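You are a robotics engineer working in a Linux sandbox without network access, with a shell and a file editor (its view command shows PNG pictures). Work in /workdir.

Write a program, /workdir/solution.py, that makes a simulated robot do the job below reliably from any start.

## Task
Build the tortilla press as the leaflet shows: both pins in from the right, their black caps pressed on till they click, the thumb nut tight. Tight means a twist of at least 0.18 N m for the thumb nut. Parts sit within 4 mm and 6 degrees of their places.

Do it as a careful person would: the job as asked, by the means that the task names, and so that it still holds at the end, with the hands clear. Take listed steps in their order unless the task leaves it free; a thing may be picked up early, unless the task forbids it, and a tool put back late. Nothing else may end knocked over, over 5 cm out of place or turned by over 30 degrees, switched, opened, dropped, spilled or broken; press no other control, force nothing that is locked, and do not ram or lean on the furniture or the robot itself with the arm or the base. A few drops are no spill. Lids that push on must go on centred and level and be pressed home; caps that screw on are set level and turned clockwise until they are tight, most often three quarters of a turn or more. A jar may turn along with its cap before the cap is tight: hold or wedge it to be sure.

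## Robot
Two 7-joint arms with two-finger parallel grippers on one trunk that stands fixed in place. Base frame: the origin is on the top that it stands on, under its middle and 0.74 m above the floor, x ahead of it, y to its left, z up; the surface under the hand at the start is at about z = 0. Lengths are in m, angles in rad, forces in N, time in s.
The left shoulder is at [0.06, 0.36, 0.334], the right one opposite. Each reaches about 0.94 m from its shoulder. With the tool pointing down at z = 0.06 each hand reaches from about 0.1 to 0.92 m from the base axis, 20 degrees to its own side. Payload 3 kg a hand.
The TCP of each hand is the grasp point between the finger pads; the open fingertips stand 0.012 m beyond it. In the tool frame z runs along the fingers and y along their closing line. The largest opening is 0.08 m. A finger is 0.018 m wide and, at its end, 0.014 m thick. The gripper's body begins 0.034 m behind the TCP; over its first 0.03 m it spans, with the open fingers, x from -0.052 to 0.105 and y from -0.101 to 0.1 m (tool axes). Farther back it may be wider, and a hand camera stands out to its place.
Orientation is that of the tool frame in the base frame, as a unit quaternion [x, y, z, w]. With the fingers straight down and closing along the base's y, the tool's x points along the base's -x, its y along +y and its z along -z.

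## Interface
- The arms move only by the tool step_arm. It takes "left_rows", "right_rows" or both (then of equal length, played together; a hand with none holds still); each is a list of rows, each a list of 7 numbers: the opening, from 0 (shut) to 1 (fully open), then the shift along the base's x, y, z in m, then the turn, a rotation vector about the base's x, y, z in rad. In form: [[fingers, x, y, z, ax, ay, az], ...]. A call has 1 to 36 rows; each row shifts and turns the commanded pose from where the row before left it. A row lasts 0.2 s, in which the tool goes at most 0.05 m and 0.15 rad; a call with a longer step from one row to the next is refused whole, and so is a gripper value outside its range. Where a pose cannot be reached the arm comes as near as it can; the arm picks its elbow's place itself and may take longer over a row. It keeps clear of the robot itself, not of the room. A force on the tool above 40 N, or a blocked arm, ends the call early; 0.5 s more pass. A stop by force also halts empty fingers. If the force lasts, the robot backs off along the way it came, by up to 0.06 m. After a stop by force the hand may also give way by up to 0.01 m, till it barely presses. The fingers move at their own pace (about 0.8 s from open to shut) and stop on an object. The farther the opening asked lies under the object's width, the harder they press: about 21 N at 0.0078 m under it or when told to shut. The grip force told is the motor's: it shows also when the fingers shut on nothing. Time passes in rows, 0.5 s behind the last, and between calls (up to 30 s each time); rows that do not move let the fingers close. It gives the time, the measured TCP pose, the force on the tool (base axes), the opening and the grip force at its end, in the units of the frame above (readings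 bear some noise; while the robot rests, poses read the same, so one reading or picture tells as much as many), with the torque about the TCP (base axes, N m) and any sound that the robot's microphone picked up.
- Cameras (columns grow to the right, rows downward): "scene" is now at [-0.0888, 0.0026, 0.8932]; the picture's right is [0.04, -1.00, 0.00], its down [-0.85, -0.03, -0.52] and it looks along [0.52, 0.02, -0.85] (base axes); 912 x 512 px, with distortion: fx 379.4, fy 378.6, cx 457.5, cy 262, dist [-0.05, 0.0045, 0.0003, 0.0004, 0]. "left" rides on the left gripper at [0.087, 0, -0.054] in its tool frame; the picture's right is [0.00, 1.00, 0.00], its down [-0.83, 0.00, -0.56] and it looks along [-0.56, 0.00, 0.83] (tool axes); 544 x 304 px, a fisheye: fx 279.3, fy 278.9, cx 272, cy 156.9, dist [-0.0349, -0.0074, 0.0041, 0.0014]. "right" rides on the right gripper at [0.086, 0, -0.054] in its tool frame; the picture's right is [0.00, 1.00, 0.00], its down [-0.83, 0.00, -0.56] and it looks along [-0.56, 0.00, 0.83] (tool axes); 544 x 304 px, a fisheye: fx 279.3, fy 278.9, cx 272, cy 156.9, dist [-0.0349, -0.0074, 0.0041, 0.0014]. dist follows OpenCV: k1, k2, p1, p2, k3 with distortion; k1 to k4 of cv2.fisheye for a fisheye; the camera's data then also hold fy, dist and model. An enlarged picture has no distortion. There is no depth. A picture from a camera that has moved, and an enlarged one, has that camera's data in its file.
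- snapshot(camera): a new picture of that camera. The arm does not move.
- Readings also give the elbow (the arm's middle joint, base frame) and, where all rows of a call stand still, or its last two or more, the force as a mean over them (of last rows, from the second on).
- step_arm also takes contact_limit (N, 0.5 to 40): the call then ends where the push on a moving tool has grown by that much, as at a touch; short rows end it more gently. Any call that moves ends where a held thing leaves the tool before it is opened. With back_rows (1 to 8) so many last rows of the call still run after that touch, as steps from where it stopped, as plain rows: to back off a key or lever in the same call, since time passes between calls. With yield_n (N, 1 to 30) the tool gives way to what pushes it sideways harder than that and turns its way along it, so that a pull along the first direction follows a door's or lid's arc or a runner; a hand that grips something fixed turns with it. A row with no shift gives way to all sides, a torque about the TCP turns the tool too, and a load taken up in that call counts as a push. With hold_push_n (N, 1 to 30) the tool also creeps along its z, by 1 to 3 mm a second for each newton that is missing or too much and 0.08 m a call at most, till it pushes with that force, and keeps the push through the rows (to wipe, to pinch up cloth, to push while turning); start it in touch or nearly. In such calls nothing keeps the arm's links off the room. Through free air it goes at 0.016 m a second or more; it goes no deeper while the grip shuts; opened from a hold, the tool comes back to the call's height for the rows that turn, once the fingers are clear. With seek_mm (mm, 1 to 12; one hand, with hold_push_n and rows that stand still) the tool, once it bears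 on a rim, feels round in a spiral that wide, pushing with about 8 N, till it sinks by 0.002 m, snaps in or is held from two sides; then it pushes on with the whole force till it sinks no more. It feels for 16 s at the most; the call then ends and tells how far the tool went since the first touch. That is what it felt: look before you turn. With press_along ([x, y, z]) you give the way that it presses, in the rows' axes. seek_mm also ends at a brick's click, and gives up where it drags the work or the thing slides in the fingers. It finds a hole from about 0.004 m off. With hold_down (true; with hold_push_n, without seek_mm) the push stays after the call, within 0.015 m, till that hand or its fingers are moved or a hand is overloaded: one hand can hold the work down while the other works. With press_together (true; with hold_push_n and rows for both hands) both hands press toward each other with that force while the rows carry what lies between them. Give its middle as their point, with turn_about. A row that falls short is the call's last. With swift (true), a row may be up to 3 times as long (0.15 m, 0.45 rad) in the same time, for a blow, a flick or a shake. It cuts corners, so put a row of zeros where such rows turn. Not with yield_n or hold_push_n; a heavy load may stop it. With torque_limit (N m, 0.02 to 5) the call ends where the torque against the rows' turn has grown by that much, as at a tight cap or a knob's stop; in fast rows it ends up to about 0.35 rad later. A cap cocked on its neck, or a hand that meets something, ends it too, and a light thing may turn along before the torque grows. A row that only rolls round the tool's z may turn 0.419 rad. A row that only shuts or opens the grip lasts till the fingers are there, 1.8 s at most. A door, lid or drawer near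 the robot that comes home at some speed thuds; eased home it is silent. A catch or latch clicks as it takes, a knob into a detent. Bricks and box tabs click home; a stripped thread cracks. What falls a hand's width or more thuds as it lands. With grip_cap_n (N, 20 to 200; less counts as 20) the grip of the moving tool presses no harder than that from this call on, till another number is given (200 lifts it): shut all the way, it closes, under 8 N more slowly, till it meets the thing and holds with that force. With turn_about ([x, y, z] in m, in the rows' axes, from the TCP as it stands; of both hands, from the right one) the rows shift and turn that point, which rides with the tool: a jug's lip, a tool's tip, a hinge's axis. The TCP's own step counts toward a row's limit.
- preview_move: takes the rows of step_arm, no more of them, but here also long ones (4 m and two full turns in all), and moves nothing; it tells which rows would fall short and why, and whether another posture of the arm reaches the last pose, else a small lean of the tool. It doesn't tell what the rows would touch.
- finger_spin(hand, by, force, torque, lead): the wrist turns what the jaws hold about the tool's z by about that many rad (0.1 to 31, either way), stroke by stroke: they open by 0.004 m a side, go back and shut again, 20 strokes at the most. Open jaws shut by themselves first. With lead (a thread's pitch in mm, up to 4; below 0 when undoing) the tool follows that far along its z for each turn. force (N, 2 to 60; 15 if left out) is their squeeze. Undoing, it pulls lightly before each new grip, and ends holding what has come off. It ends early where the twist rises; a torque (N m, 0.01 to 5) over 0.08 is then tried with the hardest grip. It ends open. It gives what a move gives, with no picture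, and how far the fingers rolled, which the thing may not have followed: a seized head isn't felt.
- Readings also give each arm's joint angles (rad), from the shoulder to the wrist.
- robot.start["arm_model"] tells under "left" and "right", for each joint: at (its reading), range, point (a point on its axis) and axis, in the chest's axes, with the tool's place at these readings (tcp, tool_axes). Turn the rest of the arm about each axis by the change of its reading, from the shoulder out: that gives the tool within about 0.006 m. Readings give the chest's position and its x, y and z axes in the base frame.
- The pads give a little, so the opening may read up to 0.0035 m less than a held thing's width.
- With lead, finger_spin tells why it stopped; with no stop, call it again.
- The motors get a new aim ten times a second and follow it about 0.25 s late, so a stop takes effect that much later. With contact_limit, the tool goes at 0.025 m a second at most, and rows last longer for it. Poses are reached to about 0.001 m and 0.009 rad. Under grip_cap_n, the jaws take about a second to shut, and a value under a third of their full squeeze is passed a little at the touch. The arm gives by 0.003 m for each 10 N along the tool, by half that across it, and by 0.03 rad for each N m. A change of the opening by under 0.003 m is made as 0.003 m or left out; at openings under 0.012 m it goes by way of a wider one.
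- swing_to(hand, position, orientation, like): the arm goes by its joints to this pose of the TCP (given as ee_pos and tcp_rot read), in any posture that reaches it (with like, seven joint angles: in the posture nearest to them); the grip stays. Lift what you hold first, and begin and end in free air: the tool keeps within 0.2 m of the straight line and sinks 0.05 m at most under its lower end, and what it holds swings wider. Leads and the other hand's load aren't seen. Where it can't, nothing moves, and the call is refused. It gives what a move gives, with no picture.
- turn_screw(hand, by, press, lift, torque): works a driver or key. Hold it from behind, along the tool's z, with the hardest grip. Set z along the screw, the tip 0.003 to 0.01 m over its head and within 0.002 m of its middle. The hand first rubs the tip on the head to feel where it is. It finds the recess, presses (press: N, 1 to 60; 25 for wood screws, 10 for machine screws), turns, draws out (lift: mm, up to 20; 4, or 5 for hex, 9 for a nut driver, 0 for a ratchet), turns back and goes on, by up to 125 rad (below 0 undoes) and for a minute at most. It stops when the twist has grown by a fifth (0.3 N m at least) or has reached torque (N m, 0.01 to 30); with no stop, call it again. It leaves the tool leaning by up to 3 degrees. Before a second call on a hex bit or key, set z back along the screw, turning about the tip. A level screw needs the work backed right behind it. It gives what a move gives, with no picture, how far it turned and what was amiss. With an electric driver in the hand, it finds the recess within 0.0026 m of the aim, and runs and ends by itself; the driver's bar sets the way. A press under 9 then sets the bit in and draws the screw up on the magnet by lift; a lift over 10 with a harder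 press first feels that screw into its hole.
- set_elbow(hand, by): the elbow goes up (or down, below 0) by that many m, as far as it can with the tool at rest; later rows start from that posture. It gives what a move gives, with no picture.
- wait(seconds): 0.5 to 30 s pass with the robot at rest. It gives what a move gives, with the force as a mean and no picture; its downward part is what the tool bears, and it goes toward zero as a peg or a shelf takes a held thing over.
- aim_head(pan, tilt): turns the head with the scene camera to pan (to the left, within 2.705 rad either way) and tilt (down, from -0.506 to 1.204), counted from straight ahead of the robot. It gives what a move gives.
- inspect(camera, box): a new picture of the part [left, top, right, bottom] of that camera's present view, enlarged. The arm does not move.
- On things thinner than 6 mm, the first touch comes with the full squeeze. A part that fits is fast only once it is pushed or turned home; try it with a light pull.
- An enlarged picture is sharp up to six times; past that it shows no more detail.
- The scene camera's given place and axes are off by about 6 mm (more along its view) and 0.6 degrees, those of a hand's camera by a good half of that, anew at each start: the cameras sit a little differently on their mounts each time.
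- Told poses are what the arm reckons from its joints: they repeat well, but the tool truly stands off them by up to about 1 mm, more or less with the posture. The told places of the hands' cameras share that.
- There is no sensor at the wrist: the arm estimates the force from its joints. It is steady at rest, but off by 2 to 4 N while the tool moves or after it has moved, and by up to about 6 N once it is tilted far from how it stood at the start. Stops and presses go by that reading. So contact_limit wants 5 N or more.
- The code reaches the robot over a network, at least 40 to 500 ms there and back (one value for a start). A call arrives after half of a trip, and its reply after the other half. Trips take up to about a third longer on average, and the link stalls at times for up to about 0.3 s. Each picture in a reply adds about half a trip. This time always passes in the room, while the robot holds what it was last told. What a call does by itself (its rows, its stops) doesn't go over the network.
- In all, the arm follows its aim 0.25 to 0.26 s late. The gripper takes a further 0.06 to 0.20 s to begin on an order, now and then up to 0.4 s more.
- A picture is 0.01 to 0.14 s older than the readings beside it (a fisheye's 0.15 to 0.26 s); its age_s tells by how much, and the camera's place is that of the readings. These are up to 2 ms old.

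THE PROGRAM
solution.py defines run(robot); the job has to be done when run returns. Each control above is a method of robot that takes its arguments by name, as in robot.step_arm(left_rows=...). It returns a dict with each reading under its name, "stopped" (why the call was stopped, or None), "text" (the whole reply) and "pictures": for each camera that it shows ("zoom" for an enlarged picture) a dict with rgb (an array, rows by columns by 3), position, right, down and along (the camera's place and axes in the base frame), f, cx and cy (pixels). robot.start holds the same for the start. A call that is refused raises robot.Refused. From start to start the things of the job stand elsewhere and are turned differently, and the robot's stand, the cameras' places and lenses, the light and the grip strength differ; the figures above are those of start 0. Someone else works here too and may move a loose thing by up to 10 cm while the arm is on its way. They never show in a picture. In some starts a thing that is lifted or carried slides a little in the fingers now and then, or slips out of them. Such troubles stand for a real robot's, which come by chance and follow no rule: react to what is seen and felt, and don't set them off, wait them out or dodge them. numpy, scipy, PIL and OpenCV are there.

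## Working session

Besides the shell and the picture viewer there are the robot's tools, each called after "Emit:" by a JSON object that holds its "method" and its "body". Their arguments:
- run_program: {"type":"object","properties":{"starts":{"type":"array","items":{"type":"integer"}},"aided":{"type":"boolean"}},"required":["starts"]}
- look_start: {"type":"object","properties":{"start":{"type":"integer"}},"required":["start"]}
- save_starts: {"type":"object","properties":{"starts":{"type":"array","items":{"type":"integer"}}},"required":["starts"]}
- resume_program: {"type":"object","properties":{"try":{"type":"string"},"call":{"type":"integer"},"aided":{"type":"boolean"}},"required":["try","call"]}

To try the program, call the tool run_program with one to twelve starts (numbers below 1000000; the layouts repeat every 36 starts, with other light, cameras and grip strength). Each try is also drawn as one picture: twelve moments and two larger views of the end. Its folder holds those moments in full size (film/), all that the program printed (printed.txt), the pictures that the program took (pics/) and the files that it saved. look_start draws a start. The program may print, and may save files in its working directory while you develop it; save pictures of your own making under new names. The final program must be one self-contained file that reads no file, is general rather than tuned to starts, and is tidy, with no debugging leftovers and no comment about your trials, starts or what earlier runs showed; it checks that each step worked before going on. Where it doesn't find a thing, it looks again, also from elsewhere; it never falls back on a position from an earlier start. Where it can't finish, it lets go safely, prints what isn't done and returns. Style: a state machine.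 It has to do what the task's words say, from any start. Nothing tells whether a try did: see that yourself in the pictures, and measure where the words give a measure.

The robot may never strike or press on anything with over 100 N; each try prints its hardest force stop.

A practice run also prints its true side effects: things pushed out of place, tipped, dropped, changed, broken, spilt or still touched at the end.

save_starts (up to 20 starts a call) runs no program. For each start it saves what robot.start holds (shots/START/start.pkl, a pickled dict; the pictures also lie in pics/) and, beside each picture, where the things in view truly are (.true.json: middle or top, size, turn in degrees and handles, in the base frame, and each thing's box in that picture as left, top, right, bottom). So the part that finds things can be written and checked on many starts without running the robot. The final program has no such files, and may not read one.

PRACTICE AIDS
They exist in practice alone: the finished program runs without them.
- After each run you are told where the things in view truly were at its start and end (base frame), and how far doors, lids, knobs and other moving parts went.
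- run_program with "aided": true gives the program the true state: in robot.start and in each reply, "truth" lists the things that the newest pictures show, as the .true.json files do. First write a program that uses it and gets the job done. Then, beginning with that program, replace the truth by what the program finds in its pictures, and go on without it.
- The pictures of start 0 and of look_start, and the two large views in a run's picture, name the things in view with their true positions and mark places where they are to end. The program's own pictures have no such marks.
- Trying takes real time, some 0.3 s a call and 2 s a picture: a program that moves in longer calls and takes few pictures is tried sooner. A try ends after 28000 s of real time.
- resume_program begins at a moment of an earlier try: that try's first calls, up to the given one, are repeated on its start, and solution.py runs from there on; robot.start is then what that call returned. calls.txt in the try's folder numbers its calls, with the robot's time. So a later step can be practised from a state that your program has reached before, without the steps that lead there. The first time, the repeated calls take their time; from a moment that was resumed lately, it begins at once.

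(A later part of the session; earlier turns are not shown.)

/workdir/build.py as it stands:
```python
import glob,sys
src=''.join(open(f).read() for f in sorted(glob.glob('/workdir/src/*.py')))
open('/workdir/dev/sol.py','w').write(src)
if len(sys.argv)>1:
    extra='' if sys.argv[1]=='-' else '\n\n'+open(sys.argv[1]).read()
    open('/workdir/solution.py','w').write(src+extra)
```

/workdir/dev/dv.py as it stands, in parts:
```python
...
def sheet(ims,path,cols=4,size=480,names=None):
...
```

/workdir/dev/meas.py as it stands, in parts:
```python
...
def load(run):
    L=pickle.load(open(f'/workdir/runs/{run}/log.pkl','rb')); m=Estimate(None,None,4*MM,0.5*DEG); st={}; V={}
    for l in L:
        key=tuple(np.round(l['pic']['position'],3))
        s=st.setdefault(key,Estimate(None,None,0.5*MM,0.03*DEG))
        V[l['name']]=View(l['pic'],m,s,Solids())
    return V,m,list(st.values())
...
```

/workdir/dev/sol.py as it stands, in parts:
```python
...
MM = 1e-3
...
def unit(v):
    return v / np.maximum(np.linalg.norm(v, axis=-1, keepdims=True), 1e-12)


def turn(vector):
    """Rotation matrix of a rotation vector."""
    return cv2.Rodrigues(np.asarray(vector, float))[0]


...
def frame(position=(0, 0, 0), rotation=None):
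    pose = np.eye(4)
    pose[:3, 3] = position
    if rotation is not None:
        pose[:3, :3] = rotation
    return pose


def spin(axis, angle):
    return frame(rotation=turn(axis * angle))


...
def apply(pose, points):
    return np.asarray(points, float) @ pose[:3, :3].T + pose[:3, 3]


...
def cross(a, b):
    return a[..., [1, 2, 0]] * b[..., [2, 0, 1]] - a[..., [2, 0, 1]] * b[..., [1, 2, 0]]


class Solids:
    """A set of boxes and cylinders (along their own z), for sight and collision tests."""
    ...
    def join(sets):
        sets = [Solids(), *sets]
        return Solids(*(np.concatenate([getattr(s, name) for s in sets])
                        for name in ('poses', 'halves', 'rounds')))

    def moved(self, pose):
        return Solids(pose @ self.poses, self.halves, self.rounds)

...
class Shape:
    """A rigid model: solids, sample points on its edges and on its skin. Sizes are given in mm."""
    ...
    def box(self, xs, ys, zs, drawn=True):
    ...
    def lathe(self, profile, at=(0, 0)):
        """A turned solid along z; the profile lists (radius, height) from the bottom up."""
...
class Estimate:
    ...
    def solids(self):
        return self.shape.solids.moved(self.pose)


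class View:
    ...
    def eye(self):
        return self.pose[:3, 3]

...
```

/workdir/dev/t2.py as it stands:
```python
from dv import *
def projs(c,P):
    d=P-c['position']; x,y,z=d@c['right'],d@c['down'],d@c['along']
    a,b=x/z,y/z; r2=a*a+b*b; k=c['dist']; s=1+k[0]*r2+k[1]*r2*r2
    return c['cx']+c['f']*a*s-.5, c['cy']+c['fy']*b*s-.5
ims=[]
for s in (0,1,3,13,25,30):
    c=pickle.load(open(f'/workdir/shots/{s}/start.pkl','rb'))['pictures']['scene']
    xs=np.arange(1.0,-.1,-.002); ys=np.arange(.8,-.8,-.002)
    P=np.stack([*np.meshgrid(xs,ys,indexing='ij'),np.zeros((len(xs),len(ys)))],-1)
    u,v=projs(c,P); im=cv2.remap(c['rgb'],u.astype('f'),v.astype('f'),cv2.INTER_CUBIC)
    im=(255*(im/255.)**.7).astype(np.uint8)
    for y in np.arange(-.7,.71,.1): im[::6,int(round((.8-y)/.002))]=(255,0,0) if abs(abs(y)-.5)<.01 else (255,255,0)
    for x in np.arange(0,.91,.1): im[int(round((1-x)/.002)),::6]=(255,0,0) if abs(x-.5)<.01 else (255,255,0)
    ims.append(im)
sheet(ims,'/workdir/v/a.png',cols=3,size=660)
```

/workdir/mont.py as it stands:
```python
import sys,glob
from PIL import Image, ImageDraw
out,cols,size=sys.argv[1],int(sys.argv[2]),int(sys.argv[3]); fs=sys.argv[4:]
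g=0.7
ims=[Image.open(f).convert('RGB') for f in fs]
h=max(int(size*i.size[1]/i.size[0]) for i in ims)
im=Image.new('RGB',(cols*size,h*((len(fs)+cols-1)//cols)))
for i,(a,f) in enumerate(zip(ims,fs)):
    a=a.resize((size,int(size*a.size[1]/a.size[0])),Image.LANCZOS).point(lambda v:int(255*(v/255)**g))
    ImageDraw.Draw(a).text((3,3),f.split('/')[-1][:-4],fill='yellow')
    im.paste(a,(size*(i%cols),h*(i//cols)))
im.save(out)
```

View /workdir/v/a.png

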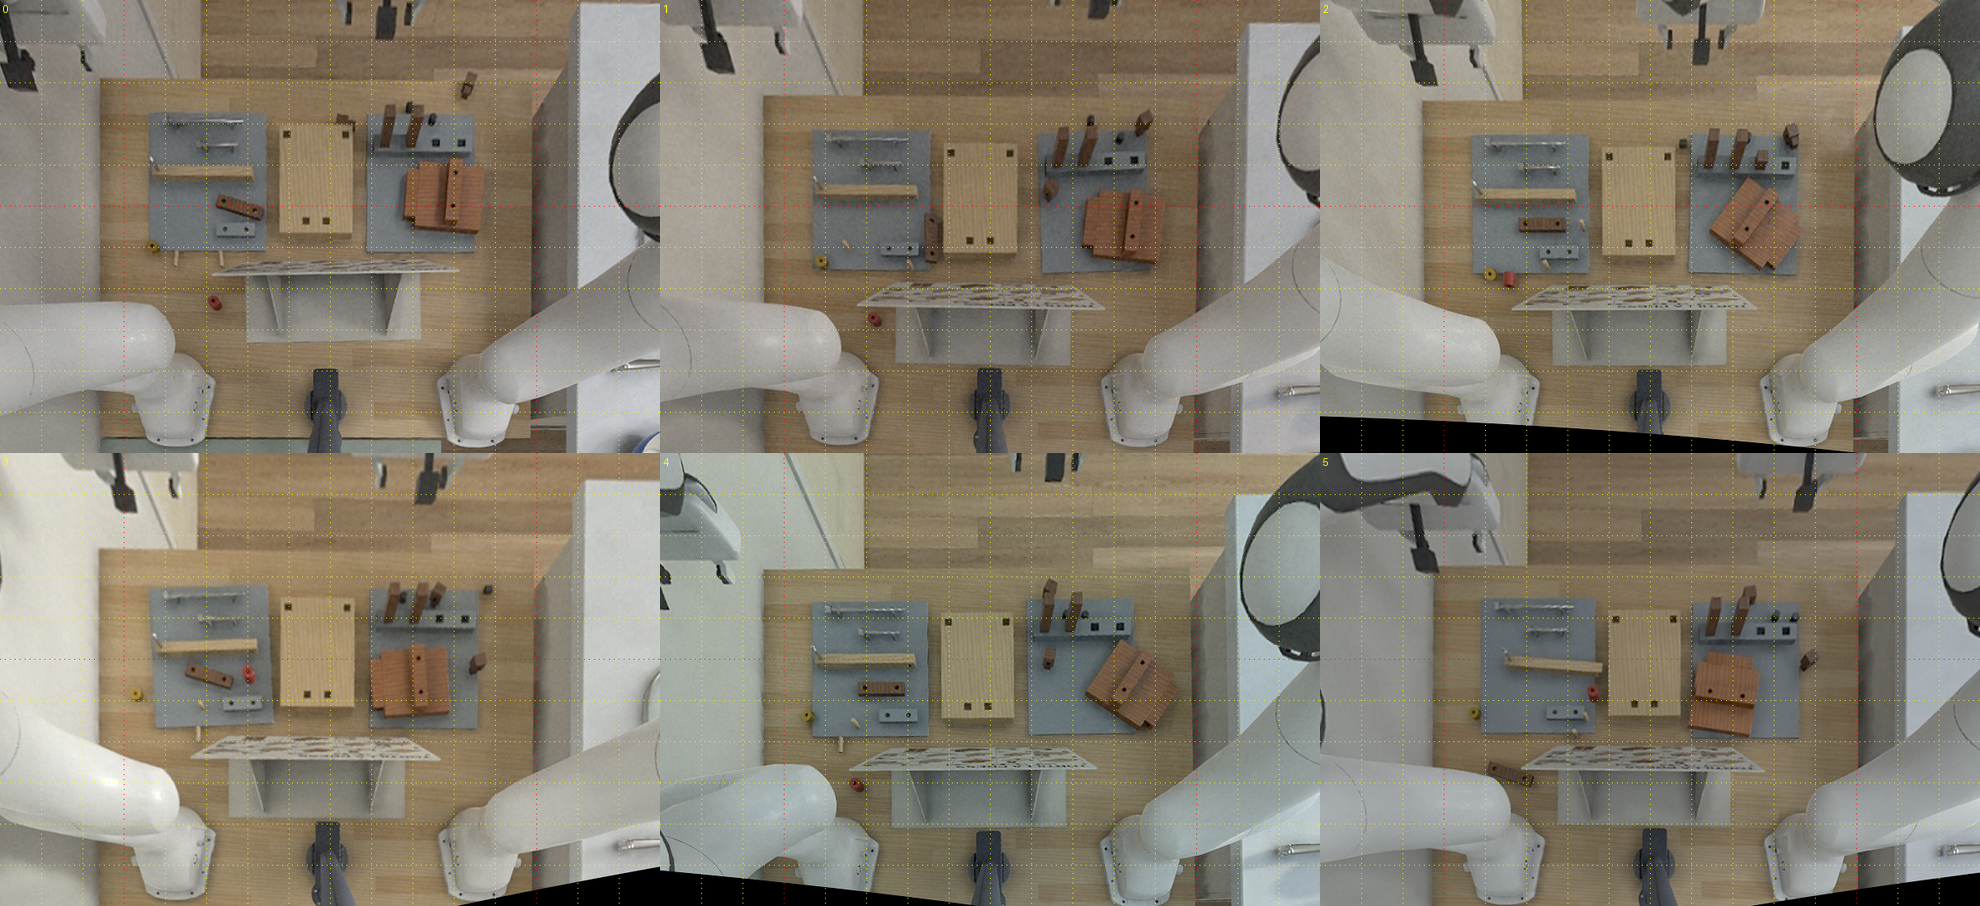

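```bash
cd /workdir
cat > src/50_arm.py <<'E'


# ---------------------------------------------------------------- the arm's own geometry

def hand_shape():
    shape = Shape(4)
    shape.box((-21, 21), (-101, 101), (-44, -34))
    shape.box((-32, 32), (-103, 103), (-100, -44))
    shape.box((-52, -30), (-25, 25), (-100, -45))
    shape.box((72, 106), (-18, 18), (-80, -44))
    shape.box((30, 80), (-8, 8), (-100, -70))
    return shape.lathe([(46, -160), (46, -100)])


def finger_shape():
    return Shape(1.6).box((-9, 9), (0, 14), (-7, 12)).box((-10.5, 10.5), (6, 26), (-36, -7))


HAND, FINGER = hand_shape(), finger_shape()


def finger_poses(width):
    return [frame(Y * width / 2), frame(-Y * width / 2) @ spin(Z, np.pi)]


def hand_solids(width):
    return Solids.join([HAND.solids] + [FINGER.solids.moved(p) for p in finger_poses(width)])


def rotations(axis, angles):
    """Rotation matrices about one axis for many angles."""
    k = np.array([[0, -axis[2], axis[1]], [axis[2], 0, -axis[0]], [-axis[1], axis[0], 0]])
    return np.eye(3) + np.sin(angles)[:, None, None] * k + (1 - np.cos(angles))[:, None, None] * (k @ k)


class Kinematics:
    """Forward and inverse kinematics of one arm for many postures at once, and its links as balls."""

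    def __init__(self, model, chest):
        self.at = np.array(model['at'])
        self.low, self.high = np.array(model['range']).T
        self.points = apply(chest, model['point'])
        self.axes = unit(np.array(model['axis'])) @ chest[:3, :3].T
        axes = Rotation.from_matrix(np.array(model['tool_axes']).T).as_matrix()
        self.tool = chest @ frame(model['tcp'], axes)
        shoulder, upper, elbow, wrist, roll = self.points[[1, 2, 3, 5, 6]]
        lift, bend, flex = self.axes[[1, 3, 5]]
        forearm = self.axes[4] * np.sign(self.axes[4] @ (wrist - elbow))
        down = self.tool[:3, 2]
        knuckle = roll + down * ((wrist - roll) @ down)
        balls = [(0, shoulder - Z * h, 0.065) for h in (0.1, 0.18, 0.26)]
        balls += [(0, shoulder + lift * s, 0.06) for s in (-0.075, 0, 0.075)]
        balls += [(1, shoulder + (upper - shoulder) * f, 0.062) for f in (0.35, 0.55, 0.75)]
        balls += [(2, elbow + bend * s, 0.057) for s in (-0.06, 0, 0.06)]
        balls += [(3, wrist - forearm * d, 0.06) for d in (0.33, 0.28, 0.22)]
        balls += [(4, wrist - forearm * d + flex * s, r) for d, s, r in (
            (0.18, 0.045, 0.052), (0.13, 0.075, 0.038), (0.08, 0.085, 0.038), (0, 0.075, 0.057), (0, 0.04, 0.057))]
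        balls += [(5, wrist, 0.052), (5, knuckle, 0.052), (5, knuckle - down * 0.035, 0.052),
                  (5, knuckle + down * 0.04, 0.05)]
        self.links, self.centres, self.radii = (np.array(column) for column in zip(*balls))

    def chain(self, postures):
        """For each posture, how each link has moved from where the model describes it."""
        postures = np.atleast_2d(postures)
        moves = np.zeros((len(postures), 7, 4, 4))
        moves[..., 3, 3] = 1
        for j in range(7):
            rotation = rotations(self.axes[j], postures[:, j] - self.at[j])
            moves[:, j, :3, :3], moves[:, j, :3, 3] = rotation, self.points[j] - rotation @ self.points[j]
            if j:
                moves[:, j] = moves[:, j - 1] @ moves[:, j]
        return moves

    def poses(self, postures):
        return self.chain(postures)[:, 6] @ self.tool

    def balls(self, postures):
        moves = self.chain(postures)[:, self.links]
        return np.einsum('nbij,bj->nbi', moves[..., :3, :3], self.centres) + moves[..., :3, 3]

    def solve(self, goals, seeds, rounds=30, slack=0.08):
        """Postures near the seeds that reach the goals, and which of them do."""
        postures = np.array(np.atleast_2d(seeds), float)
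        goals = np.broadcast_to(goals, (len(postures), 4, 4))
        weights = np.array([1, 1, 1, 0.3, 0.3, 0.3])
        for count in range(rounds + 1):
            moves = self.chain(postures)
            poses = moves[:, 6] @ self.tool
            twist = Rotation.from_matrix(goals[:, :3, :3] @ poses[:, :3, :3].transpose(0, 2, 1)).as_rotvec()
            error = np.c_[goals[:, :3, 3] - poses[:, :3, 3], twist] * weights
            reached = np.linalg.norm(error, axis=1) < 0.3 * MM
            if reached.all() or count == rounds:
                return postures, reached
            axes = np.einsum('njab,jb->nja', moves[..., :3, :3], self.axes)
            points = np.einsum('njab,jb->nja', moves[..., :3, :3], self.points) + moves[..., :3, 3]
            columns = np.concatenate([cross(axes, poses[:, None, :3, 3] - points), axes], 2) * weights
            pinned = (postures <= self.low + slack) | (postures >= self.high - slack)
            for _ in range(2 if pinned.any() else 1):
                gram = columns.transpose(0, 2, 1) @ columns + 2e-4 * np.eye(6)
                change = (columns @ np.linalg.solve(gram, error[..., None]))[..., 0]
                columns = columns * ~(pinned & (change * (postures - (self.low + self.high) / 2) > 0))[..., None]
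            change *= np.minimum(1, 0.5 / np.maximum(np.abs(change).max(1, keepdims=True), 1e-9))
            postures = np.clip(postures + change, self.low + slack, self.high - slack)
E
python3 build.py; cd dev; cat > t3.py <<'E'
from dv import *
from t2 import projs
ims=[]
for s in (0,3,13,8):
    S=pickle.load(open(f'/workdir/shots/{s}/start.pkl','rb')); c=S['pictures']['scene']
    im=cv2.resize((255*(c['rgb']/255.)**.7).astype(np.uint8),None,fx=2,fy=2)
    for h in('left','right'):
        K=Kinematics(S['arm_model'][h],frame(S['chest position'],np.array(S['chest axes']).T))
        B=K.balls(S[h+'_joint angles'])[0]
        for b,r in zip(B,K.radii):
            a=unit(b-c['position']); e1=unit(np.cross(a,Z+.01*X)); e2=np.cross(a,e1); t=np.linspace(0,6.3,40)[:,None]
            u,v=projs(c,b+r*(np.cos(t)*e1+np.sin(t)*e2)); cv2.polylines(im,[np.c_[u*2,v*2].astype(np.int32)],False,(255,0,0),1)
        T=K.poses(S[h+'_joint angles'])[0]
        u,v=projs(c,apply(T,HAND.edges[:,0]))
        for p in np.c_[u*2,v*2].astype(int): im[np.clip(p[1],0,1023),np.clip(p[0],0,1823)]=(0,255,0)
    ims.append(im)
sheet(ims[:2],'/workdir/v/a.png',cols=1,size=1500)
t0=time.time(); seeds=np.random.uniform(K.low,K.high,(100,7))*.5+.5*K.at
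q,ok=K.solve(frame([.4,0,.1],turn(Y*np.pi)),seeds); print(ok.mean(),time.time()-t0)
E
python3 t3.py
```

```text
0.96 0.0401151180267334
```

View /workdir/v/a.png

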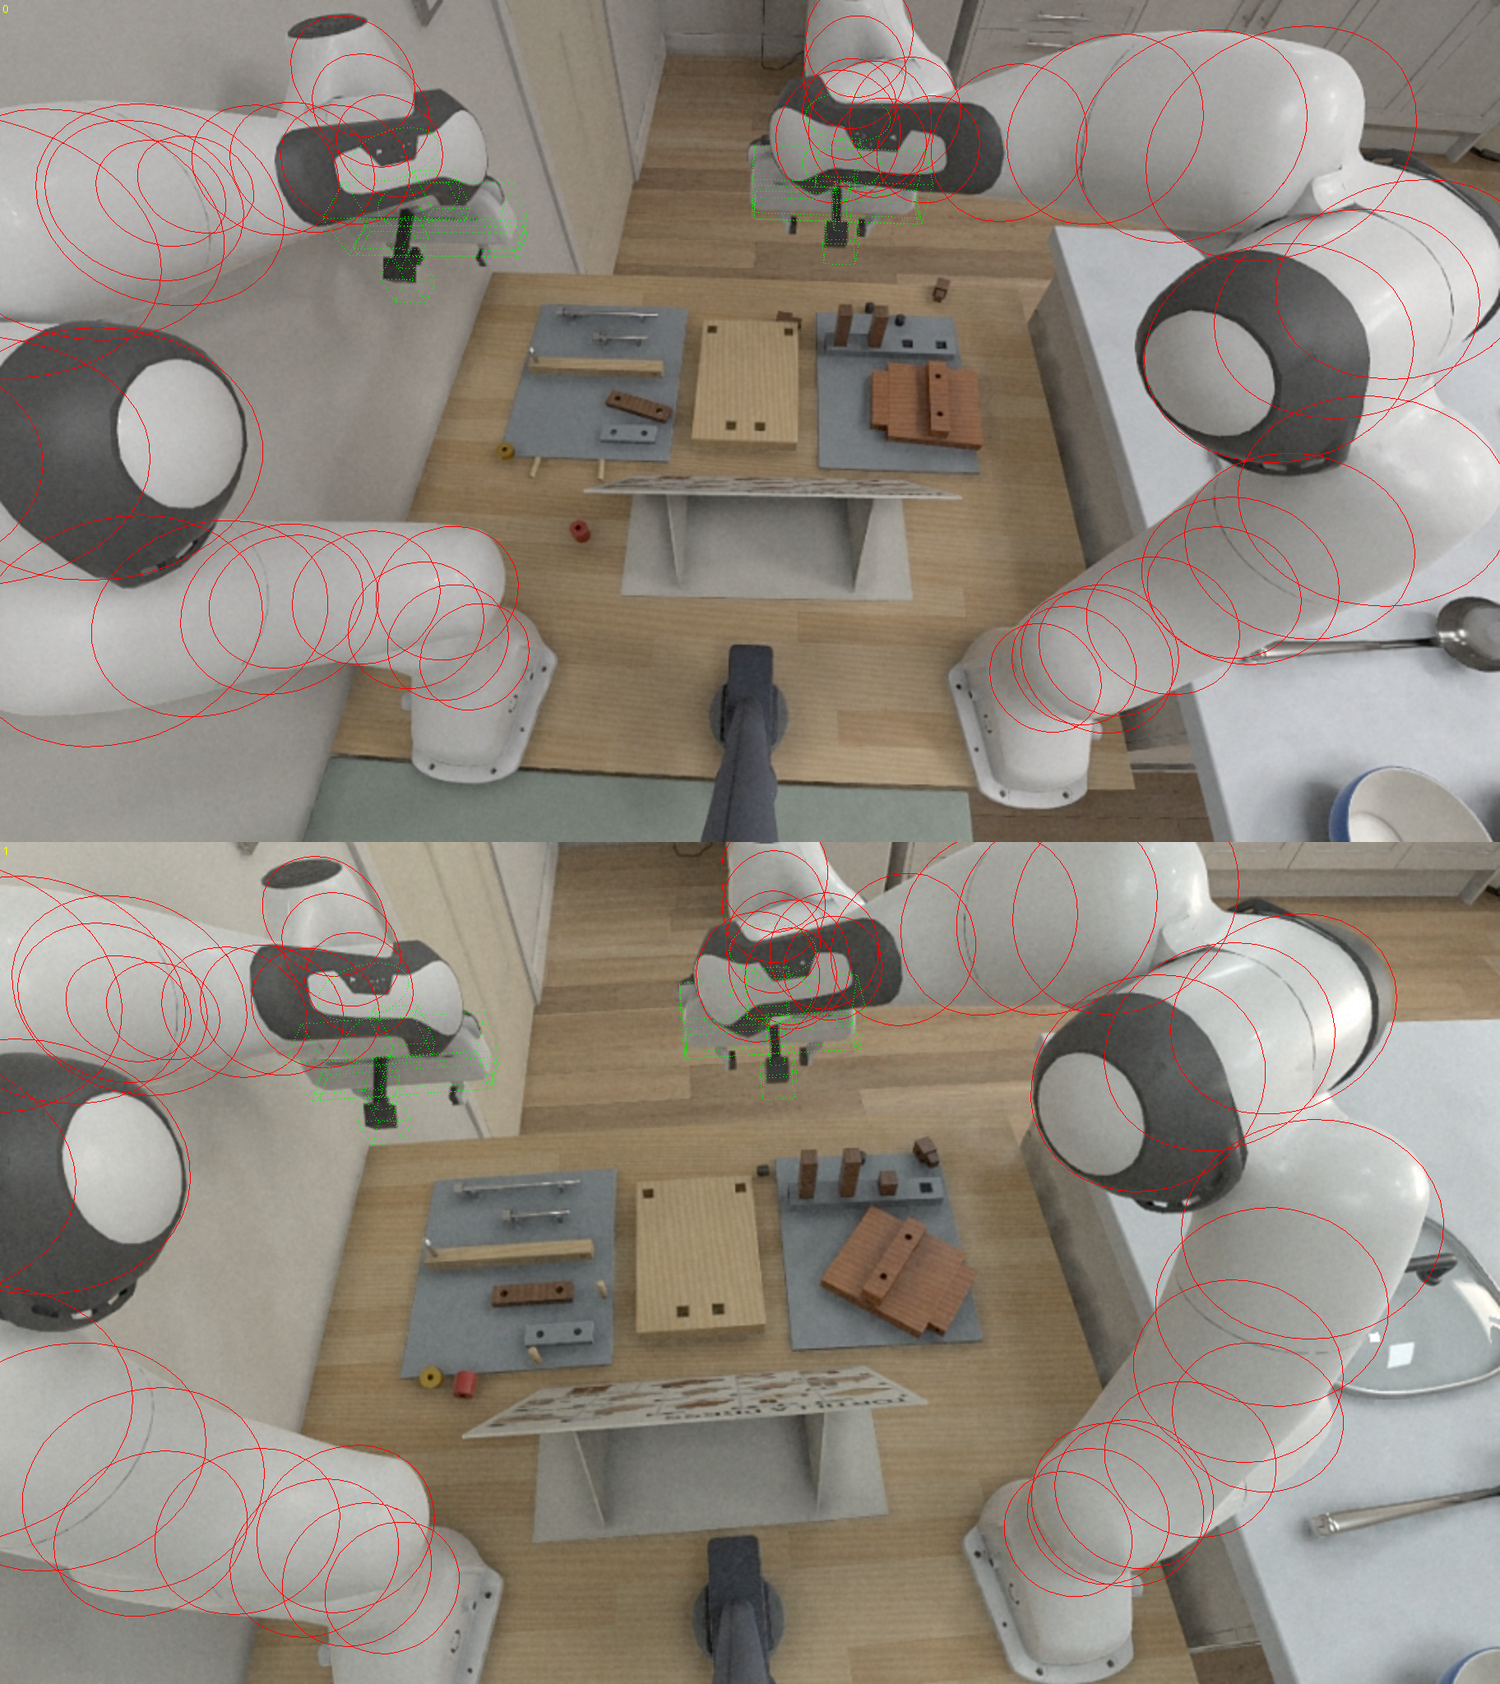

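```bash
cd /workdir; ls; ls src dev runs; wc -l src/* dev/*.py
```

```text
build.py
dev
mont.py
pics
runs
shots
solution.py
src
start0
tr.py
v
dev:
__pycache__
dv.py
meas.py
meas2.py
sol.py
t1.py
t2.py
t3.py
xl.py

runs:
002_start1
004_start1
005_start1
006_start0
006_start1
007_start2
007_start4
007_start5

src:
10_geometry.py
30_fit.py
50_arm.py
  262 src/10_geometry.py
  177 src/30_fit.py
  103 src/50_arm.py
   22 dev/dv.py
   73 dev/meas.py
   50 dev/meas2.py
  542 dev/sol.py
   20 dev/t1.py
   16 dev/t2.py
   19 dev/t3.py
   46 dev/xl.py
 1330 total
```

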